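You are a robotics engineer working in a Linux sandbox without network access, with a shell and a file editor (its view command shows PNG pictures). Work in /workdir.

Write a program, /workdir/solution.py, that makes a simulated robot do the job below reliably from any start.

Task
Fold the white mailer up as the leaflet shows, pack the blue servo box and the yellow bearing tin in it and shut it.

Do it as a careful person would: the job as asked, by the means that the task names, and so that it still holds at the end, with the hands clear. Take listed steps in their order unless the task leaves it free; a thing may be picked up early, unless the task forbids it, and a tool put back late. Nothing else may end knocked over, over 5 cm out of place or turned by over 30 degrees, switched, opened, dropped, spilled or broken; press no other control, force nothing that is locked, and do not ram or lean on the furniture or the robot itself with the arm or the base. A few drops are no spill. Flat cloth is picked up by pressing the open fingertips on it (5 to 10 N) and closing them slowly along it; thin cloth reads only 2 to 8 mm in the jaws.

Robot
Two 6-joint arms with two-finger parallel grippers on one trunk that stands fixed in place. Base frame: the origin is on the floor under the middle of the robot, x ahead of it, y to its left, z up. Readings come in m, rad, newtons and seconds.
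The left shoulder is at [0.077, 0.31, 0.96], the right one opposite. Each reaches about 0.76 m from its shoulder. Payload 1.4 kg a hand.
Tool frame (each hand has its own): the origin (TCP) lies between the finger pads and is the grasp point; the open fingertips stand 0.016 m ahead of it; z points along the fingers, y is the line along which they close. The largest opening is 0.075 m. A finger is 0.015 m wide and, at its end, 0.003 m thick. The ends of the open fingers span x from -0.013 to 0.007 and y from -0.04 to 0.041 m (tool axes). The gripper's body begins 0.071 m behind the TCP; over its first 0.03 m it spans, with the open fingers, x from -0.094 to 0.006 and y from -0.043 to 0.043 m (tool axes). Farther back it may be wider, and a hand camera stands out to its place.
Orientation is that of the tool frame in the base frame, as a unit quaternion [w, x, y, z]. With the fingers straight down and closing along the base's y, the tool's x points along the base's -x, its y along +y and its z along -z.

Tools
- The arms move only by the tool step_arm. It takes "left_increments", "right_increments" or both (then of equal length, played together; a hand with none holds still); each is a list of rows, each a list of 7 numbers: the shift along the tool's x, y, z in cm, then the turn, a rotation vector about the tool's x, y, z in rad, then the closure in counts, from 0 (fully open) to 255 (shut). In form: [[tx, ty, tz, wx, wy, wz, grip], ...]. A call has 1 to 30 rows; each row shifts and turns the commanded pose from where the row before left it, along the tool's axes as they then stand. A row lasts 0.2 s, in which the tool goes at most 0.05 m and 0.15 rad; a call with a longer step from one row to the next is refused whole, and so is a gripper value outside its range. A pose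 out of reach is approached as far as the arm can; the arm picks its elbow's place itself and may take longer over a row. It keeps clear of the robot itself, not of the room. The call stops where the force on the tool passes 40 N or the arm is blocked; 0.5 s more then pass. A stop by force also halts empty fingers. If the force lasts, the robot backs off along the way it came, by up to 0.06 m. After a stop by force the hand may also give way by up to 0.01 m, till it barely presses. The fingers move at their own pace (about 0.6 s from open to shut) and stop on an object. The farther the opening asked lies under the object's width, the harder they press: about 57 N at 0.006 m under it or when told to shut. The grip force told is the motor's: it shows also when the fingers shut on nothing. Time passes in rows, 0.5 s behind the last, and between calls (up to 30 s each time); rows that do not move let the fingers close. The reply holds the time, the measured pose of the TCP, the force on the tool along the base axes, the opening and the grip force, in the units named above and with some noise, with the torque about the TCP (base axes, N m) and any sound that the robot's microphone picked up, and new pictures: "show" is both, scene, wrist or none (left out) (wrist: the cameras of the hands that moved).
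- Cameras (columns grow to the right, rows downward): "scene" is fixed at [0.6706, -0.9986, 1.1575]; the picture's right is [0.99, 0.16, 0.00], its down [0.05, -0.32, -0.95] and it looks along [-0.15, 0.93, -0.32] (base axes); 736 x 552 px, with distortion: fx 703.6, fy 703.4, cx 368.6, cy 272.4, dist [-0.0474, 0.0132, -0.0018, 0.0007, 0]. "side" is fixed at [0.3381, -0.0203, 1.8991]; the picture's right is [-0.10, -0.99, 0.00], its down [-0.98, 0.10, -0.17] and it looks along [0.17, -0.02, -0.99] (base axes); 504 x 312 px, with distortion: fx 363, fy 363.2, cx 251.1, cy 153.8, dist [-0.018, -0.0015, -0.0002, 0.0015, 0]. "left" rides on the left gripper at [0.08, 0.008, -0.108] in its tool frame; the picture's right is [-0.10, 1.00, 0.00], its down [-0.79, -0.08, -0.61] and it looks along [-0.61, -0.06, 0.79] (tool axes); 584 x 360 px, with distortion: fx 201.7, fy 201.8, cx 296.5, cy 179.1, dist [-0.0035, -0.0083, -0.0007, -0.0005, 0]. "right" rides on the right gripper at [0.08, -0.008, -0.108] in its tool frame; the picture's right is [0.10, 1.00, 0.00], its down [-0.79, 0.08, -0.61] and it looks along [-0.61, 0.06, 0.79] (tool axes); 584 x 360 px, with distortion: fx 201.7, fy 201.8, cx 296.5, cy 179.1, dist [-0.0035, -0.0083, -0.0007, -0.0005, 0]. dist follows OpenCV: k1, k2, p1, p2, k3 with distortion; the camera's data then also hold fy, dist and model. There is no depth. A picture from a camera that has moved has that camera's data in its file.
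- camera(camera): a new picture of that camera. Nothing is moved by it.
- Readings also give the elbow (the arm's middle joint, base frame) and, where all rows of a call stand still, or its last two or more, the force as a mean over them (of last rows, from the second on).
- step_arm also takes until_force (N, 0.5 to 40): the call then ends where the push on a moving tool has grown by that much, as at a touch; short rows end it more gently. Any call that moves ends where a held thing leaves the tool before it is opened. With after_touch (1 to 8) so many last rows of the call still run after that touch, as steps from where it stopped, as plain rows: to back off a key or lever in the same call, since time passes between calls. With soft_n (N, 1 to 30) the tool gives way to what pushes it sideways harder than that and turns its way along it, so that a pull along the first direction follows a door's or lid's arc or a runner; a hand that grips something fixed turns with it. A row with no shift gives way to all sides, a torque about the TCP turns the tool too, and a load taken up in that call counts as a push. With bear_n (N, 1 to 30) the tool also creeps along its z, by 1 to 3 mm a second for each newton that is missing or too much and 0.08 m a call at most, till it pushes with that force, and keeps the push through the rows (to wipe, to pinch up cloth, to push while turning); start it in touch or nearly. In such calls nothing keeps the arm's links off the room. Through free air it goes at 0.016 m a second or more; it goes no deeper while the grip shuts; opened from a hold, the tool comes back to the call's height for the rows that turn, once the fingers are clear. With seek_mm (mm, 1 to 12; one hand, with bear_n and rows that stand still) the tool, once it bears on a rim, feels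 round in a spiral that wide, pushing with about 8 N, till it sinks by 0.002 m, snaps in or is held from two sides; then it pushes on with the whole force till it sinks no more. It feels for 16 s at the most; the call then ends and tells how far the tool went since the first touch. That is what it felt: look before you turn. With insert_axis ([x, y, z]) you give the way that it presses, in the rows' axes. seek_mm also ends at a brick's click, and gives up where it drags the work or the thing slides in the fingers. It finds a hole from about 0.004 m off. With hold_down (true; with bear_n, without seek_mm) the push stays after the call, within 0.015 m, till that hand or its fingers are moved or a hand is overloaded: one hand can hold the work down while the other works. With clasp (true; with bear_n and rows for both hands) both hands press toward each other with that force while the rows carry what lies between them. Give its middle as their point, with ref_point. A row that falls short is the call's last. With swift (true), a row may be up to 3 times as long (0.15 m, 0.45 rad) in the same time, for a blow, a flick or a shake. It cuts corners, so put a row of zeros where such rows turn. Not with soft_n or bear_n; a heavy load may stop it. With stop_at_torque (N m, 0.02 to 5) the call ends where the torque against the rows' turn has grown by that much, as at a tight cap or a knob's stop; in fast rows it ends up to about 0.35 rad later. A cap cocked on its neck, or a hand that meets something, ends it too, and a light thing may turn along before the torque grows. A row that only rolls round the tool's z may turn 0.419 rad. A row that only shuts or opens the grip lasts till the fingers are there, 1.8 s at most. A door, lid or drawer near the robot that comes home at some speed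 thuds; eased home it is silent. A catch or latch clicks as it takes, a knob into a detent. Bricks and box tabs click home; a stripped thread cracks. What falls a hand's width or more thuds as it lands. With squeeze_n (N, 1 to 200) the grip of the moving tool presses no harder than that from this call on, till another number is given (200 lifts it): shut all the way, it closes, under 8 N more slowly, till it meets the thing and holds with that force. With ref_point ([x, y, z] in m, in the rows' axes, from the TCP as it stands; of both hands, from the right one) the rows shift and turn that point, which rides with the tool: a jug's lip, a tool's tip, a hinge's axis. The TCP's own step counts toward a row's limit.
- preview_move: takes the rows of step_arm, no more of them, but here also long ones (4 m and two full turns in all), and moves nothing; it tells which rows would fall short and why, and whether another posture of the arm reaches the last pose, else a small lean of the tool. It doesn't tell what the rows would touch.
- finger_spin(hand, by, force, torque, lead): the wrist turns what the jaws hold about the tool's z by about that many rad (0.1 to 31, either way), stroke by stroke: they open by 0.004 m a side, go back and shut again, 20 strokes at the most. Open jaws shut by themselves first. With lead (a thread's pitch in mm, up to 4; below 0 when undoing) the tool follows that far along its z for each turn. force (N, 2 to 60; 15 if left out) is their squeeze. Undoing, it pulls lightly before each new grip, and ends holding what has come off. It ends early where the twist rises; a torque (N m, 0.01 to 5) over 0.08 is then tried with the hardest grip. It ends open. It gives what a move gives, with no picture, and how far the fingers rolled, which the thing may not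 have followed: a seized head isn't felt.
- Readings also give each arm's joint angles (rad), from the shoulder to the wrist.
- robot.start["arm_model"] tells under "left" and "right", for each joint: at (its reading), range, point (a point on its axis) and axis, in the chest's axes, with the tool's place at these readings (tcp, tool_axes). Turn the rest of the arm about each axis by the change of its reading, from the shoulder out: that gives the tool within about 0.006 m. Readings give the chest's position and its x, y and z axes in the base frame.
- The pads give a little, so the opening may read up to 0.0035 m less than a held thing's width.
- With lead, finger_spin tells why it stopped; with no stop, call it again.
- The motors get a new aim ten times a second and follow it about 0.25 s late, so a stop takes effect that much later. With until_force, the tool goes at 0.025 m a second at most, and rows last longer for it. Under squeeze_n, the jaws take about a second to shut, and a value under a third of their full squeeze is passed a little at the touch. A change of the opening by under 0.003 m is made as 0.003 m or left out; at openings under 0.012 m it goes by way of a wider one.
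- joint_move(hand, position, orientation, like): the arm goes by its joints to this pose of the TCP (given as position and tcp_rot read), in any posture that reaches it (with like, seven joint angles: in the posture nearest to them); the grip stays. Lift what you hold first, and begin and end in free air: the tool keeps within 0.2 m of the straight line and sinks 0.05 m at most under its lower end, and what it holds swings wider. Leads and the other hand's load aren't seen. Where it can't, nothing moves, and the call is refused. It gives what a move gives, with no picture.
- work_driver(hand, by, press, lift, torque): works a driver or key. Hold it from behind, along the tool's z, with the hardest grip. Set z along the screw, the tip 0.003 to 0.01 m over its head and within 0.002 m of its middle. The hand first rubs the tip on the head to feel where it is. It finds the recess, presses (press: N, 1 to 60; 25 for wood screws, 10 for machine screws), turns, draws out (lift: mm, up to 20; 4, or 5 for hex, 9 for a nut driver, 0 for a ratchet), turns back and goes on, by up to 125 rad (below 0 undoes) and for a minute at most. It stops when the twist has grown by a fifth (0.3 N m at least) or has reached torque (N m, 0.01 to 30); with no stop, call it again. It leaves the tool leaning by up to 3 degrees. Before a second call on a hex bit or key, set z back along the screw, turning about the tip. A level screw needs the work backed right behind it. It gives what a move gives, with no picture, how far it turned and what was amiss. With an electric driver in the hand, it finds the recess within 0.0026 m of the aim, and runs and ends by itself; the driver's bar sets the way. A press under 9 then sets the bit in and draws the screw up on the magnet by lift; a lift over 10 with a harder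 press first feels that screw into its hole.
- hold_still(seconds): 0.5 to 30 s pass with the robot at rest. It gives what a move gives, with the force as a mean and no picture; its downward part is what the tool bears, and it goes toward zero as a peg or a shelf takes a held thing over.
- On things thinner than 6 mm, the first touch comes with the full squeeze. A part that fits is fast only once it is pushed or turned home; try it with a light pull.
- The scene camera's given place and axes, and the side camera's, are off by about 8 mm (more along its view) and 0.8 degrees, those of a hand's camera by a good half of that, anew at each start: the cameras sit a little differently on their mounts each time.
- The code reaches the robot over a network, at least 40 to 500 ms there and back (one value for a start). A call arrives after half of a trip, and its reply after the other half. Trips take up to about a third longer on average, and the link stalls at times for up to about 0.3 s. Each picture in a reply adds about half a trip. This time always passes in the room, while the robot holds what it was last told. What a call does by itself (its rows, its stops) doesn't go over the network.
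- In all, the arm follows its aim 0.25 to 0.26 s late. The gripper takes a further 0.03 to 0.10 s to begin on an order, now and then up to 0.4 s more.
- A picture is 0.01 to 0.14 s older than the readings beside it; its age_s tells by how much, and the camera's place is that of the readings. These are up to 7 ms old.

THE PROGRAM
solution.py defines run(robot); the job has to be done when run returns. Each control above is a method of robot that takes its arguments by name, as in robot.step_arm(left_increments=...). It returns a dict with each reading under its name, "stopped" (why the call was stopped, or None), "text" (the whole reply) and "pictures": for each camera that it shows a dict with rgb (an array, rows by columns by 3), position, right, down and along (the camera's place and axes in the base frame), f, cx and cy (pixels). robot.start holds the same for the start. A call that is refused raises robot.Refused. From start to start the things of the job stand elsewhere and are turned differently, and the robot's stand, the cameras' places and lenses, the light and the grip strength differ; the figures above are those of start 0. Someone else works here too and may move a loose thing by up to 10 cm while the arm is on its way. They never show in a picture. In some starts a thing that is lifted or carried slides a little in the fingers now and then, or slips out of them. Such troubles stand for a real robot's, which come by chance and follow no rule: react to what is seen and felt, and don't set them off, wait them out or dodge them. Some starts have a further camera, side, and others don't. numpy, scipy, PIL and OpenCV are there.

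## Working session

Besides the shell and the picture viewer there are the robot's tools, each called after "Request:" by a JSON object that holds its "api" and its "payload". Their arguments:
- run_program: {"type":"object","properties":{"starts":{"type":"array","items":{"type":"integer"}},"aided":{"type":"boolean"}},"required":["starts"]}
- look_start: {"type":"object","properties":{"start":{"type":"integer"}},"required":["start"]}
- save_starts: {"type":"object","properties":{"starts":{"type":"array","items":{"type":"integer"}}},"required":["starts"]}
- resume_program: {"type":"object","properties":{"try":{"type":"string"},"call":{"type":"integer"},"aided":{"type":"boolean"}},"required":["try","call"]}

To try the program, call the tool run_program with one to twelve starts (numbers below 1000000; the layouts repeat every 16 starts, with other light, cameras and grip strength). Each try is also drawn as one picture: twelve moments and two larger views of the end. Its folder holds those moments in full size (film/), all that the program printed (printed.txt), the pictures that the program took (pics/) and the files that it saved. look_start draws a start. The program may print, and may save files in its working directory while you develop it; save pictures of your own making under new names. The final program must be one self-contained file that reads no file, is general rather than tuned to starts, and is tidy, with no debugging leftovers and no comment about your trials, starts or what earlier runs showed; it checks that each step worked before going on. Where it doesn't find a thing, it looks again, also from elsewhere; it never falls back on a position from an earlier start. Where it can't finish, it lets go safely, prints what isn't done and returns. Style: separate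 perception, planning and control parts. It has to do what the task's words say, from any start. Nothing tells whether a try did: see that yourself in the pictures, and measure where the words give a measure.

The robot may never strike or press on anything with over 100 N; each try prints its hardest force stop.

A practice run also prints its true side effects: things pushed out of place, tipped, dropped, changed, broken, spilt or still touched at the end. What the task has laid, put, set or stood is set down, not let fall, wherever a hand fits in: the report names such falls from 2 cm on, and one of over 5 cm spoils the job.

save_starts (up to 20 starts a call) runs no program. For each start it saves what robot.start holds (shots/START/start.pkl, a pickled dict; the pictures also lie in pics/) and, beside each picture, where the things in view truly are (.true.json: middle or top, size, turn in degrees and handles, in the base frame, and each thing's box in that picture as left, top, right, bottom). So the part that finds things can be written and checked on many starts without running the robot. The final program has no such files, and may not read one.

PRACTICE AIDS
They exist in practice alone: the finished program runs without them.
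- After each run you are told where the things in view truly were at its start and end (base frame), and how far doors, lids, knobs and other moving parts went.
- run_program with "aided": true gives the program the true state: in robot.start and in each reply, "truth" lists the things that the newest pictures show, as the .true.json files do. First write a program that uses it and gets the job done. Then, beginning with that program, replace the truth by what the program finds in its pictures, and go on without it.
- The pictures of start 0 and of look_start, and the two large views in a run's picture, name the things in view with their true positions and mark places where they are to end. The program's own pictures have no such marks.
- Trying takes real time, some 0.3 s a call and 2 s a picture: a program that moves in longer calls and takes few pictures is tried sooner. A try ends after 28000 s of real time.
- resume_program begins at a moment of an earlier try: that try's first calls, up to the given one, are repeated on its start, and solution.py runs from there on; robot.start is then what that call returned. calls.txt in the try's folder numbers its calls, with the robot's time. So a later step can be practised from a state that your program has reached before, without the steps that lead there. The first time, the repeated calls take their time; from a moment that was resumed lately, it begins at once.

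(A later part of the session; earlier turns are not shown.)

```bash
cd /workdir; cat src/30_mailer.py src/40_perception.py src/70_survey.py
```

```text
# ======================================================================================
# The mailer: its die line in mm, from the middle of the floor, x right, y toward the lid
# ======================================================================================

BOARD = 0.003


def mirrored(outline):
    return [(-x, y) for x, y in outline[::-1]]


def both_halves(half):
    return list(half) + mirrored(half)


def flipped(outline):
    return [(x, -y) for x, y in outline[::-1]]


EAR = [(95, 60.3), (144.7, 60.3), (147.9, 63.5), (147.9, 98.7), (124, 112.3), (95, 114.6)]
WING = [(87.3, 118.7), (101, 122), (112.2, 130.3), (124.7, 143.9), (137.8, 165.2),
        (137.8, 202.2), (87.3, 219.6)]
TUCK = [(83.4, 225.3), (83.4, 258.5), (80.8, 267.5), (73.3, 275.2), (63.5, 277.8)]
NOTCH = [(0, -106), (7.5, -108.5), (11.5, -116.8)]

# name: (parent, a point on the crease, the crease's direction, outline anticlockwise)
PANELS = {
    "floor": (None, None, None, both_halves([(98.3, -56.5), (98.3, 56.5)])),
    "front wall": ("floor", (0, -56.5), (-1, 0),
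                   mirrored(NOTCH[1:]) + NOTCH + [(95, -116.8), (95, -56.5), (-95, -56.5),
                                                  (-95, -116.8)]),
    "back wall": ("floor", (0, 56.5), (1, 0), both_halves([(95, 56.5), (95, 115.5)])),
    "lid": ("back wall", (0, 115.5), (1, 0), both_halves([(87.3, 115.5), (87.3, 225.3)])),
    "tuck flap": ("lid", (0, 225.3), (1, 0), both_halves(TUCK)),
}
for _hand, _s in SIDE.items():
    for _name, _parent, _crease, _outline in (
        ("front ear", "front wall", 95, flipped(EAR)),
        ("back ear", "back wall", 95, EAR),
        ("lid wing", "lid", 87.3, WING),
        ("outer wall", "floor", 98.3, [(98.3, -58.3), (157.3, -58.3), (157.3, 58.3), (98.3, 58.3)]),
        ("wall top", f"{_hand} outer wall", 157.3,
         [(157.3, -54.4), (164.2, -54.4), (164.2, 54.4), (157.3, 54.4)]),
        ("inner wall", f"{_hand} wall top", 164.2,
         [(164.2, -54.4), (222.8, -51.6), (222.8, 51.6), (164.2, 54.4)]),
    ):
        PANELS[f"{_hand} {_name}"] = (_parent, (_s * _crease, 0), (0, -_s),
                                      _outline if _s > 0 else mirrored(_outline))
CREASES = [name for name in PANELS if name != "floor"]
SIDE_CREASES = ("outer wall", "wall top", "inner wall")


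def panel_poses(angles):
    """For each panel the transform from the flat blank to its place at these angles (degrees)."""
    poses = {"floor": np.eye(4)}
    for name in CREASES:
        parent, point, direction, _ = PANELS[name]
        hinge = np.append(mm(*point), BOARD / 2)
        R = rot_exp(np.append(direction, 0) * rad(angles.get(name, 0.0)))
        poses[name] = poses[parent] @ pose(hinge - R @ hinge, R)
    return poses


def blank_mask(x, y):
    """Which of these places (m) the flat blank covers."""
    image = np.zeros((1200, 1200), np.uint8)
    for *_, outline in PANELS.values():
        cv2.fillPoly(image, [np.round(np.array(outline) * 2 + 600).astype(np.int32)], 1)
    return map_coordinates(image, [y * 2000 + 600, x * 2000 + 600], order=0) > 0


def blank_rim(step=4.0):
    """Points on the outer rim of the flat blank's upper face, and their outward normals."""
    points, normals = [], []
    for *_, outline in PANELS.values():
        for a, b in zip(np.array(outline), np.roll(outline, -1, 0)):
            length = np.linalg.norm(b - a)
            count = int(length / step) if length > 9 else 0
            for t in (np.arange(count) + 0.5) / max(count, 1):
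                points.append((a + t * (b - a)) / 1000)
                normals.append([(b[1] - a[1]) / length, (a[0] - b[0]) / length])
    points, normals = np.array(points), np.array(normals)
    outside = ~blank_mask(*(points + 0.005 * normals).T)
    at_tab = (abs(points[:, 0]) > 0.22) & (abs(abs(points[:, 1]) - 0.03) < 0.014)
    keep = outside & ~at_tab
    return (np.column_stack([points[keep], np.full(keep.sum(), BOARD)]),
            np.column_stack([normals[keep], np.zeros(keep.sum())]))


def crease_frame(name, angles):
    """A frame on a crease, in its parent's under side: x along it, y out over the unfolded flap."""
    parent, point, direction, _ = PANELS[name]
    frame = pose(mm(*point, 0), rot_z(np.arctan2(direction[1], direction[0])))
    return panel_poses(angles)[parent] @ frame


class Mailer:
    """The mailer's place on the table, and each crease's angle in degrees."""

    def __init__(self, place, angles=None):
        self.place = place
        self.angles = {**dict.fromkeys(CREASES, 0.0), **(angles or {})}

    def folded(self, angles):
        return Mailer(self.place, {**self.angles, **angles})


class Thing:
    """A thing to pack.

    turns (degrees) leave it alike, grip (mm) is where along it the jaws take it, and slot (mm)
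    is its place in the mailer.
    """

    def __init__(self, name, size, turns, grip, slot):
        self.name, self.size, self.turns, self.grip, self.slot = name, size, turns, grip, slot
        self.round = len(turns) > 4


THINGS = (Thing("blue servo box", mm(75, 46, 20), (0, 180), -9, (-33, 3)),
          Thing("yellow bearing tin", mm(49, 49, 16), range(0, 360, 15), 0, (32, -6)))


# ======================================================================================
# Perception
# ======================================================================================

class View:
    """A picture with its lens and the camera's pose (x right, y down, z along)."""

    def __init__(self, picture):
        self.rgb = np.ascontiguousarray(picture["rgb"])
        u, _, v = np.linalg.svd(np.array([picture[k] for k in ("right", "down", "along")], float).T)
        self.pose = pose(picture["position"], u @ v)
        self.focal = np.array([picture["f"], picture.get("fy", picture["f"])], float)
        self.centre = np.array([picture["cx"], picture["cy"]], float)
        self.distortion = np.array(picture.get("dist", np.zeros(5)), float)
        self.size = np.array(self.rgb.shape[1::-1])
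        colour = self.rgb.astype(np.float32)
        self.grey = gaussian_filter(colour.mean(2), 0.7)
        self.blue = gaussian_filter(np.log(colour[..., 2] + 15), 0.7)
        self.paleness = gaussian_filter(np.log((colour[..., 2] + 8) / (colour[..., 0] + 8)), 1.0)
        dark = (self.grey < 0.42 * np.percentile(self.grey, 85)).astype(np.uint8)
        self.dark = cv2.morphologyEx(dark, cv2.MORPH_OPEN, np.ones((5, 5), np.uint8))

    def project(self, points, camera=None):
        """Pixels of points; those behind the camera land far outside the picture."""
        camera = self.pose if camera is None else camera
        local = (points - camera[:3, 3]) @ camera[:3, :3]
        depth = np.maximum(local[..., 2], 1e-4)
        x, y = local[..., 0] / depth, local[..., 1] / depth
        k1, k2, p1, p2, k3 = self.distortion
        r2 = np.minimum(x * x + y * y, 1.2 * ((self.size / 2 / self.focal)**2).sum())
        scale = 1 + r2 * (k1 + r2 * (k2 + r2 * k3))
        xc, yc = np.clip(x, -2, 2), np.clip(y, -2, 2)
        bent = np.stack([x * scale + 2 * p1 * xc * yc + p2 * (r2 + 2 * xc * xc),
                         y * scale + p1 * (r2 + 2 * yc * yc) + 2 * p2 * xc * yc], -1)
        return bent * self.focal + self.centre

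    def inside(self, pixels, border=3):
        return ((pixels > border) & (pixels < self.size - 1 - border)).all(-1)

    def rays(self, pixels):
        lens = np.array([[self.focal[0], 0, self.centre[0]], [0, self.focal[1], self.centre[1]],
                         [0, 0, 1]])
        flat = cv2.undistortPoints(np.asarray(pixels, float).reshape(-1, 1, 2), lens,
                                   self.distortion).reshape(-1, 2)
        return np.column_stack([flat, np.ones(len(flat))]) @ self.pose[:3, :3].T

    def on_plane(self, pixels, z):
        rays, eye = self.rays(pixels), self.pose[:3, 3]
        return eye + rays * ((z - eye[2]) / np.minimum(rays[:, 2], -1e-3))[:, None]


def sample(image, pixels, order=1):
    return map_coordinates(image, [pixels[..., 1], pixels[..., 0]], order=order, mode="nearest")


def search_blank(views, near=None):
    """The flat blank's rough place on the table by its shape, and how well it matches."""
    cell, half = 0.004, 75
    centre, reach = ((0.42, 0.0), (80, 110)) if near is None else (near[:2, 3], (36, 36))
    xs, ys = (c + cell * np.arange(-r - half, r + half + 1) for c, r in zip(centre, reach))
    table = np.stack([*np.meshgrid(xs, ys), np.full((len(ys), len(xs)), TABLE_Z + BOARD)], -1)
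    evidence = np.zeros(table.shape[:2], np.float32)
    for view in views:
        pixels = view.project(table)
        seen = view.inside(pixels) & (sample(view.dark, pixels, 0) == 0)
        pale = sample(view.paleness, pixels)
        if seen.sum() > 500:
            wood = np.percentile(pale[seen], 25)
            white = max(np.percentile(pale[seen], 97), wood + 0.2)
            evidence += seen * np.clip((pale - (wood + white) / 2) * 3 / (white - wood), -1, 1)
    evidence = np.clip(evidence, -1, 1).astype(np.float32)
    x, y = np.meshgrid(*[cell * np.arange(-half, half + 1)] * 2)
    mask = blank_mask(x, y).astype(np.float32)
    template = (2 * mask - 1) * np.abs(mask - gaussian_filter(mask, 4))
    template /= np.abs(template).sum()
    yaws = np.arange(-180, 180, 3.0) if near is None else deg(yaw_of(near)) + np.arange(-45, 46, 1.5)
    best = (-1.0, None)
    for yaw in yaws:
        turn = cv2.getRotationMatrix2D((half, half), -yaw, 1)
        scores = cv2.matchTemplate(evidence, cv2.warpAffine(template, turn, template.shape),
                                   cv2.TM_CCORR)
        _, score, _, (i, j) = cv2.minMaxLoc(scores)
        if score > best[0]:
            best = (score, on_table(xs[i + half], ys[j + half], rad(yaw)))
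    return best[1], best[0]


RIM, RIM_NORMALS = blank_rim()


def strongest_step(steps, offsets):
    """For each row of a filter's answers the place of its peak, between samples, and its height."""
    k = np.clip(steps.argmax(1), 1, len(offsets) - 2)
    a, b, c = (steps[np.arange(len(k)), k + d] for d in (-1, 0, 1))
    fraction = np.clip(0.5 * (a - c) / np.minimum(a - 2 * b + c, -1e-9), -1, 1)
    return offsets[k] + fraction * (offsets[1] - offsets[0]), b


class Sighting:
    """A camera's pose in the flat blank's frame, fitted to the rim in one picture."""

    def __init__(self, view, blank):
        start, shift = inverse(blank) @ view.pose, np.zeros(6)
        hidden = cv2.dilate(view.dark, np.ones((7, 7), np.uint8))
        along = np.cross([0, 0, 1], RIM_NORMALS)

        def camera(v):
            return pose(start[:3, 3] + v[:3], rot_exp(v[3:]) @ start[:3, :3])

        self.count = 0
        for radius in (14, 10, 7, 5, 3, 3):
            pixels = view.project(RIM, camera(shift))
            tangent = view.project(RIM + 0.001 * along, camera(shift)) - pixels
            normal = np.column_stack([-tangent[:, 1], tangent[:, 0]])
            normal /= np.linalg.norm(normal, axis=1)[:, None] + 1e-9
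            offsets = np.arange(-radius - 0.5, radius + 0.6, 0.5)
            profile = sample(view.paleness if radius > 5 else view.blue,
                             pixels[:, None] + offsets[None, :, None] * normal[:, None])
            offset, height = strongest_step(profile[:, :-2] - profile[:, 2:], offsets[1:-1])
            found = pixels + offset[:, None] * normal
            use = (height > 0.035) & view.inside(found) & (sample(hidden, found, 0) == 0)
            if use.sum() < 40:
                return

            def misfit(v):
                off = ((view.project(RIM[use], camera(v)) - found[use]) * normal[use]).sum(1)
                return np.concatenate([off, 20 * v[:3], 4 * v[3:]])

            fit = least_squares(misfit, shift, loss="cauchy", f_scale=max(0.5, radius / 5),
                                x_scale=0.01, max_nfev=12)
            shift = fit.x
        close = np.abs(fit.fun[:-6]) < 0.8
        if close.mean() > 0.7:
            self.count = close.sum()
        self.camera = camera(shift)
        self.covariance = 0.35 * np.linalg.inv(fit.jac.T @ fit.jac)

    def misfit(self, camera, slack=0.0):
        """How far another pose of the camera lies from the sighting, in standard deviations."""
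        off = np.concatenate([camera[:3, 3] - self.camera[:3, 3],
                              rot_log(camera[:3, :3] @ self.camera[:3, :3].T)])
        spread = self.covariance + np.diag([0.0004 + slack] * 3 + [0.0015 + 3 * slack] * 3)**2
        return np.linalg.solve(np.linalg.cholesky(spread), off)


FINGERTIP_CORNERS = np.array([mm(6.0, -38.8, 14.0), mm(6.0, 38.8, 14.0)])


def find_fingertips(views, seat):
    """The pixels of the open fingertips, which stay dark in all pictures of a hand's camera."""
    brightest = np.max([v.rgb.mean(2) / np.percentile(v.grey, 85) for v in views], 0)
    found = []
    for u, v in views[0].project(FINGERTIP_CORNERS, seat).astype(int) - 20:
        window = cv2.resize(brightest[v:v + 48, u:u + 41].astype(np.float32), None, fx=5, fy=5,
                            interpolation=cv2.INTER_CUBIC)
        level = (np.percentile(window[-50:], 8) + np.median(window[:60])) / 2
        count, labels, stats, _ = cv2.connectedComponentsWithStats((window < level).astype(np.uint8))
        rows, columns = np.nonzero(labels == 1 + stats[1:, 4].argmax()) if count > 1 else ([0], [0])
        top = np.min(rows)
        if top < 3:
            return None
        found.append([u + (columns[rows < top + 8].mean() + 0.5) / 5 - 0.5, v + top / 5 - 0.5])
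    return np.array(found)


def calibrate(arms, records, fingertips, places):
    """Fit the arms' errors and the blank's places to the sightings of the flat blank.

    A record is (hand, joints, heading, sighting, index into places). Returns the places
    and each record's misfit.
    """
    loads = [weight_load(hand, q) for hand, q, *_ in records]

    def unpack(x):
        for k, hand in enumerate(HANDS):
            arms[hand].errors = x[36 * k:36 * k + 36].reshape(6, 6) * ArmModel.SPREAD
        return [on_table(*v) for v in 0.01 * x[72:].reshape(-1, 3)]

    def sighting_misfits(x):
        blanks = unpack(x)
        seats = {hand: arms[hand].camera_in_tool() for hand in HANDS}
        return [seen.misfit(inverse(blanks[k]) @ arms[hand].tool(q, heading, load) @ seats[hand])
                for (hand, q, heading, seen, k), load in zip(records, loads)]

    def misfit(x):
        parts = sighting_misfits(x)
        for hand, (view, pixels) in fingertips.items():
            seat = arms[hand].camera_in_tool()
            parts.append((view.project(FINGERTIP_CORNERS, seat) - pixels).ravel() / 0.25)
        off = np.concatenate(parts)
        return np.concatenate([off / (1 + (off / 4)**2)**0.25, x[:72]])

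    start = np.concatenate([(arms[hand].errors / ArmModel.SPREAD).ravel() for hand in HANDS]
                           + [100 * np.array([*T[:2, 3], yaw_of(T)]) for T in places])
    x = least_squares(misfit, start, max_nfev=10, ftol=1e-4).x
    return unpack(x), [np.linalg.norm(m) for m in sighting_misfits(x)]


def park_pose(hand):
    return pose((0.25, -0.40 * SIDE[hand], 0.96), DOWN)


def survey_poses(arm, blank, count, start):
    """Varied poses from which a hand's camera sees the blank, each reachable from the last."""
    chance = np.random.default_rng(0)
    middle = apply(blank, mm(0, 30, 0))
    poses, last = [], start
    for _ in range(20000):
        p = middle + [chance.uniform(-0.13, 0.08), chance.uniform(-0.13, 0.13), chance.uniform(0.06, 0.16)]
        bearing = np.arctan2(*(p - arm_root(arm.hand))[1::-1])
        lean, swing = chance.uniform(-45, 20), chance.uniform(-45, 45)
        roll = chance.uniform(20, 95) * (-1)**len(poses)
        tool = pose(p, rot_z(bearing) @ rot_y(rad(lean)) @ rot_x(rad(swing)) @ rot_z(rad(roll)) @ DOWN)
        eye, sight = apply(tool, mm(80, 0, -108)), tool[:3, :3] @ [-0.45, 0, 0.89]
        spot = eye + sight * (TABLE_Z - eye[2]) / min(sight[2], -0.1)
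        low = apply(tool, [mm(-95, -70, -55), mm(-95, 70, -55), mm(100, 0, -110)])[:, 2].min()
        if sight[2] > -0.7 or np.linalg.norm(spot - middle) > 0.08 or low < TABLE_Z + 0.06 or p[0] > 0.52:
            continue
        if ease(arm, [blend(last, tool, t) for t in np.linspace(1, 0.1, 10)]) > 1:
            poses.append(tool)
            last = tool
            if len(poses) == count:
                break
    return poses


def sight_blank(hands):
    """The flat blank's rough place, and the room's cameras' pictures and sightings of it."""
    views = {name: hands.look(name) for name in hands.cameras if name not in HANDS}
    blank, match = search_blank(views.values())
    if match < 0.2:
        blank, match = search_blank([*views.values(), *map(hands.look, HANDS)])
    if match < 0.2:
        raise Unfinished("finding the flat mailer")
    sightings = {name: Sighting(view, search_blank([view], blank)[0]) for name, view in views.items()}
    return blank, views, {name: seen for name, seen in sightings.items() if seen.count}


def has_moved(views, before, after):
    """Whether the blank lies elsewhere in the pictures of the room's cameras."""
    shifts = [np.linalg.norm(views[name].project(RIM, before[name].camera) - views[name].project(RIM, after[name].camera), axis=1).mean()
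              for name in before if name in after]
    return max(shifts, default=0) > 1.2


def look_round(hands, hand, blank):
    """Pictures of the blank from many poses of one hand, with the joints' readings and headings."""
    shots, lags = [], []
    hover = pose((0.33, -0.2 * SIDE[hand], 0.9), DOWN)
    hands.move({hand: hover})
    for tool in survey_poses(hands.arms[hand], blank, 8, hover):
        hands.move({hand: Way(tool, rest=1)})
        shots.append((hands.look(hand), hands.joints(hand), hands.heading[hand].copy()))
        lags.append((backward(hand, hands.command[hand]) - hands.joints(hand)) * hands.heading[hand])
    hands.friction[hand] = (np.median(lags, 0) + JOINT_FRICTION) / 2
    hands.move({hand: [hover, park_pose(hand)]})
    return shots


def survey(hands):
    """Find the flat blank and learn from it where hands and cameras truly are.

    Returns the blank's place and all the pictures taken, with their true poses.
    """
    hands.move({hand: Way(park_pose(hand), OPENING) for hand in HANDS})
    blank, views, sightings = sight_blank(hands)
    places, records, fingertips, shots = [blank], [], {}, {}
    for hand in HANDS:
        for _ in range(3):
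            shots[hand], before = look_round(hands, hand, places[-1]), sightings
            blank, views, sightings = sight_blank(hands)
            if not has_moved(views, before, sightings):
                break
            places.append(blank)
        for view, q, heading in shots[hand]:
            seen = Sighting(view, search_blank([view], places[-1])[0])
            if seen.count:
                records.append((hand, q, heading, seen, len(places) - 1))
        pixels = find_fingertips([view for view, *_ in shots[hand]], hands.arms[hand].seat)
        if pixels is not None:
            fingertips[hand] = (shots[hand][0][0], pixels)
    places, misfits = calibrate(hands.arms, records, fingertips, places)
    note("misfits", np.round(misfits, 1), len(places), list(fingertips), {k: v.count for k, v in sightings.items()})
    hands.recalibrated()
    for name, seen in sightings.items():
        hands.fixed[name] = views[name].pose = places[-1] @ seen.camera
    for hand, arm in hands.arms.items():
        for view, q, heading in shots[hand]:
            view.pose = arm.tool(q, heading) @ arm.camera_in_tool()
    pictures = [view for hand in HANDS for view, *_ in shots[hand]] + [views[name] for name in sightings]
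    return places[-1], pictures + [hands.look(hand) for hand in HANDS]
```

```bash
cd /workdir; cat dev/harness.py; cat dev/mk; cat dev/shots.py; cat src/10_geometry.py
```

```text
# development only
import pickle,glob,os,time,traceback,inspect
np.set_printoptions(precision=4,suppress=True,linewidth=170)
_LOG=open('log.txt','w');SHOTS=[];CFG=dict(truth=True,stop=None,verbose=False)
def note(*a): print(*a,file=_LOG,flush=True)
SHORT=lambda n:''.join(w[0] for w in n.replace('white mailer ','').split()).upper()
class Spy:
    def __init__(s,robot): s.r=robot;s.start=robot.start;s.n=0;s.Refused=robot.Refused;s.last=robot.start;s.truth={};s.tag='';s._tr(robot.start)
    def _tr(s,r):
        t=r.get('truth')
        if isinstance(t,dict): t=t['things']
        s.fresh={x['name']:x for x in t or []};s.truth.update(s.fresh)
    def __getattr__(s,name):
        f=getattr(s.r,name)
        def g(**k):
            r=f(**k);s.n+=1;s._tr(r)
            if 'time_s' in r: s.last=r
            extra=[l for l in r['text'].split('\n') if l and not any(l.startswith(k) for k in('left_','right_','chest','time_s','left joints allow','right joints allow','taken','stops so far'))]
            if extra or r['stopped']: note('  #%d'%s.n,*[e.split('(the readings')[0] if 'reach' not in e else e for e in extra or [r['stopped']]])
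            return r
        return g
def pic(v): return dict(rgb=v.rgb,position=v.pose[:3,3],right=v.pose[:3,0],down=v.pose[:3,1],along=v.pose[:3,2],f=v.focal[0],fy=v.focal[1],cx=v.centre[0],cy=v.centre[1],dist=v.distortion)
def keep(job,kind,views,**more):
    h=job.hands;sp=h.robot
    SHOTS.append(dict(kind=kind,tag=f'{sp.tag} #{sp.n}',pics=[(getattr(v,'name',''),pic(v)) for v in views],truth=dict(sp.truth),tools={k:h.tool(k) for k in HANDS},widths={k:h.width(k) for k in HANDS},W=getattr(h,'W',None),
        prior=job.mailer and (job.mailer.place,dict(job.mailer.angles)),held={k:v[0] for k,v in job.ways_off.items()},**more))
_look=Hands.look
def _look2(self,camera):
    v=_look(self,camera);v.name=camera;return v
Hands.look=_look2
def true_frame(sp,n='white mailer'):
    m=sp.truth[n];return on_table(*m['centre'][:2],rad(m['yaw']))
def true_angles(sp): return {k:sp.truth['white mailer '+k]['now'] for k in CREASES if 'white mailer '+k in sp.truth}
def angles(sp,since={}):
    m=sp.truth.get('white mailer')
    if not m: return ''
    return ' '.join(f'{SHORT(n)}={v:.0f}' for n,v in true_angles(sp).items() if abs(v-since.get(n,0))>2.5 and not(since is _SEEN and _SEEN.update({n:v})))+f' @{m["centre"][0]*1000:.0f},{m["centre"][1]*1000:.0f},{m["yaw"]:.0f}'+(f' tilt {m["tilt"]}' if m.get('tilt') else '')
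def where(hands,h,B,tip=TIP): return np.round(apply(inverse(B)@hands.tool(h),tip)*1000).astype(int)
_move=Hands.move;_SEEN={}
def _move2(self,ways,*a,**k):
    fr=[f.function for f in inspect.stack(0)[1:7] if f.function not in('move','<lambda>','achieve','bend','<dictcomp>','_move2')];sp=self.robot
    if fr[0] not in('look','release','hold','press'): sp.tag=fr[0] if fr[0]!='act' else fr[1]
    if fr[0] in CFG.get('fine',()) and len(ways)==1 and len(next(iter(ways.values())))>1:
        (h,w),=ways.items()
        for p in w:
            _move2(self,{h:[p]},*a,**k)
            if CFG.get('pics'): keep(CFG['job'],'fine',[self.look(c) for c in CFG['pics']])
        return
    try: _move(self,ways,*a,**k)
    finally:
        if ways and CFG['verbose'] and hasattr(self,'W') and fr[0]!='look':
            note(f' {sp.n}',fr[0],*[f"{h[0]}{where(self,h,self.W@true_frame(sp))} w{self.width(h)*1000:.0f}/{self.reply[h+'_gripper_force']:.0f} F{np.linalg.norm(self.reply[h+'_contact_force']):.0f}" for h in (HANDS if CFG.get('both') else ways)],angles(sp,_SEEN))
Hands.move=_move2
class StubTable:
    def __init__(s,edge,far): s.edge,s.far=edge,far
    def room(s,p): p=np.asarray(p);return np.minimum(np.minimum(p[...,0]-s.edge,s.far-p[...,0]),np.minimum(.5-p[...,1],p[...,1]+.55))
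LAY=[(.485,-.023,.35,.78),(.379,-.068,.24,.72),(.41,.05,.24,.72),(.394,-.128,.25,.72),(.366,-.091,.25,.72),(.458,-.053,.245,.72),(.469,-.124,.255,.72),(.298,.017,.13,.61),(.4,-.18,.21,.68),(.394,-.123,.22,.70),(.431,-.095,.28,.74),(.434,-.181,.245,.72),(.427,.054,.26,.72),(.317,-.038,.19,.66),(.395,-.116,.25,.72),(.341,-.129,.19,.66)]
class DevJob(Job):
    def map_table(self,views):
        sp=self.hands.robot
        if sp.truth:
            self.hands.W=self.mailer0@inverse(true_frame(sp));note('world shift',np.round((self.mailer0-true_frame(sp))[:2,3]*1000,1),round(deg(yaw_of(self.hands.W)),1))
        keep(self,'survey',views,place=self.mailer0)
        if hasattr(Job,'map_table'): return Job.map_table(self,views)
        t=sp.start['truth'];t=t['things'] if isinstance(t,dict) else t;c=[x for x in t if x['name']=='white mailer'][0]['centre']
        l=min(LAY,key=lambda l:np.hypot(l[0]-c[0],l[1]-c[1]));d=(self.mailer0-true_frame(sp))[0,3];return StubTable(l[2]+d,l[3]+d)
    def sense(self,views):
        sp=self.hands.robot;keep(self,'look',views);old=self.mailer.angles
        note(f'LOOK {sp.n} {sp.tag}:',angles(sp,old))
        return Mailer(self.hands.W@true_frame(sp),{**old,**true_angles(sp)})
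    def find(self,thing,hand=None):
        keep(self,'thing',[self.hands.look(c) for c in([hand] if hand else self.hands.cameras)],thing=thing.name);sp=self.hands.robot
        note('find',thing.name,sp.truth[thing.name]['centre'],sp.truth[thing.name]['yaw'])
        return self.hands.W@true_frame(sp,thing.name)
_survey=survey
def survey(hands):
    r=_survey(hands);DevJob.mailer0=r[0];return r
class _P(pickle.Pickler):
    def persistent_id(s,o):
        if isinstance(o,Spy): return 'spy'
        if isinstance(o,type) and globals().get(o.__name__) is o and o.__module__==Job.__module__: return o.__name__
def dump(job):
    def enc(o):
        if isinstance(o,Spy): return None
        if isinstance(o,Thing): return ('thing',o.name)
        if type(o).__module__==Job.__module__: return ('obj',type(o).__name__,enc({k:v for k,v in o.__dict__.items() if k!='reply'}))
        if isinstance(o,dict): return {enc(k):enc(v) for k,v in o.items()}
        if isinstance(o,(list,tuple)): return type(o)(enc(v) for v in o)
        return o
    return enc(job)
def load(o):
    if isinstance(o,tuple) and len(o)==2 and isinstance(o[0],str) and o[0]=='thing': return [t for t in THINGS if t.name==o[1]][0]
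    if isinstance(o,tuple) and len(o)==3 and isinstance(o[0],str) and o[0]=='obj':
        c=globals()[o[1]];x=c.__new__(c);x.__dict__.update(slack=None,twist=np.zeros(3)) if c is Way else 0;x.__dict__.update(load(o[2]));return x
    if isinstance(o,dict): return {load(k):load(v) for k,v in o.items()}
    if isinstance(o,(list,tuple)): return type(o)(load(v) for v in o)
    return o
def checkpoint(job,name):
    sp=job.hands.robot;r=job.hands.reply=sp.hold_still(seconds=0.5)
    pickle.dump(dict(job=dump(job),n=sp.n,truth=sp.truth,name=name,key=(r['time_s'],r['left_position'],r['right_position'])),open(f'ck_{name}.pkl','wb'));note(f'== {name} call {sp.n} t={r["time_s"]:.0f}')
def restore(sp):
    r=sp.start
    if r['time_s']==0: return DevJob(sp),None
    best=None
    for f in glob.glob('/workdir/runs/*/ck_*.pkl'):
        c=pickle.load(open(f,'rb'))
        if 'job' not in c: continue
        k=c['key'];e=abs(k[0]-r['time_s'])*0.001+np.abs(np.r_[k[1],k[2]]-np.r_[r['left_position'],r['right_position']]).sum()-1e-14*os.path.getmtime(f)
        if best is None or e<best[0]: best=(e,c,f)
    e,c,f=best;note('resumed',f,round(e,4));job=load(c['job']);job.hands.robot=sp;job.hands.reply=r;sp.n=c['n'];sp.truth={**c['truth'],**sp.truth};_SEEN.update(true_angles(sp))
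    return job,c['name']
def main(sp):
    job,name=restore(sp);CFG['job']=job;steps=job.steps();names=[n for n,_ in steps]
    for n,f in steps[names.index(name)+1 if name else 0:]:
        f();checkpoint(job,n)
        if n==CFG['stop']: break
def run(robot):
    sp=Spy(robot);t=time.time()
    try: main(sp)
    except Exception as e: note(traceback.format_exc()[-(90 if isinstance(e,Unfinished) else 500):])
    finally:
        note('END',angles(sp),'calls',sp.n,'real',round(time.time()-t),'from',time.strftime('%H:%M:%S',time.gmtime(t)));pickle.dump(SHOTS,open('shots.pkl','wb'))
#!/bin/bash
# dev/mk [experiment.py] : build a development solution.py
cd /workdir; cat src/[0-9]*.py dev/harness.py $1 > solution.py; python3 -m py_compile solution.py
"""python3 dev/shots.py run cols width 'expr over S giving (shot,pic) pairs' [crop]"""
import sys,pickle,glob
from mont import *
r=last() if sys.argv[1]=='-' else glob.glob(f'/workdir/runs/{sys.argv[1]}*')[0]
S=pickle.load(open(r+'/shots.pkl','rb'));sel=eval(sys.argv[4]);crop=eval(sys.argv[5]) if len(sys.argv)>5 else np.s_[:,:]
mont([S[i]['pics'][j][1]['rgb'][crop] for i,j in sel],int(sys.argv[2]),int(sys.argv[3]),labels=[f'{i} {S[i]["tag"]}' for i,j in sel])
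import re
from contextlib import suppress

import cv2
import numpy as np
from scipy.ndimage import gaussian_filter, map_coordinates
from scipy.optimize import least_squares, linprog
from scipy.spatial.transform import Rotation

# ======================================================================================
# Geometry
# ======================================================================================

rad, deg = np.radians, np.degrees
HANDS = ("left", "right")
SIDE = {"left": -1, "right": 1}
OTHER = {"left": "right", "right": "left"}
TABLE_Z = 0.74


class Unfinished(Exception):
    """The job cannot go on; the message says what is not done."""


class Hindered(Exception):
    """A move was stopped or cannot be made; the step may be tried anew."""


def mm(*values):
    return np.array(values, float) / 1000


def unit(v):
    v = np.asarray(v, float)
    return v / np.linalg.norm(v)


def wrap(angle):
    return (angle + np.pi) % (2 * np.pi) - np.pi


def rot_x(a):
    c, s = np.cos(a), np.sin(a)
    return np.array([[1, 0, 0], [0, c, -s], [0, s, c]])


def rot_y(a):
    c, s = np.cos(a), np.sin(a)
    return np.array([[c, 0, s], [0, 1, 0], [-s, 0, c]])


def rot_z(a):
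    c, s = np.cos(a), np.sin(a)
    return np.array([[c, -s, 0], [s, c, 0], [0, 0, 1]])


def rot_exp(w):
    return cv2.Rodrigues(np.array(w, float))[0]


def rot_log(R):
    return Rotation.from_matrix(R).as_rotvec()


def pose(p=(0, 0, 0), R=None):
    """A 4 x 4 rigid transform."""
    T = np.eye(4)
    T[:3, 3] = p
    if R is not None:
        T[:3, :3] = R
    return T


def nudge(v):
    """The small transform given by a shift and a rotation vector."""
    return pose(v[:3], rot_exp(v[3:]))


def inverse(T):
    return pose(-T[:3, :3].T @ T[:3, 3], T[:3, :3].T)


def apply(T, points):
    return np.asarray(points) @ T[:3, :3].T + T[:3, 3]


def on_table(x, y, yaw):
    return pose((x, y, TABLE_Z), rot_z(yaw))


def yaw_of(T):
    return np.arctan2(T[1, 0], T[0, 0])


def gap(A, B):
    """Distance and angle between two poses."""
    return np.linalg.norm(A[:3, 3] - B[:3, 3]), np.linalg.norm(rot_log(A[:3, :3].T @ B[:3, :3]))


def blend(A, B, t):
    turn = rot_exp(t * rot_log(A[:3, :3].T @ B[:3, :3]))
    return pose(A[:3, 3] + t * (B[:3, 3] - A[:3, 3]), A[:3, :3] @ turn)


def attitude(fingers, camera_side):
    """Tool axes from the way the fingers point and the side that the camera is on."""
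    z = unit(fingers)
    x = unit(np.asarray(camera_side, float) - z * (z @ camera_side))
    return np.column_stack([x, np.cross(z, x), z])
```

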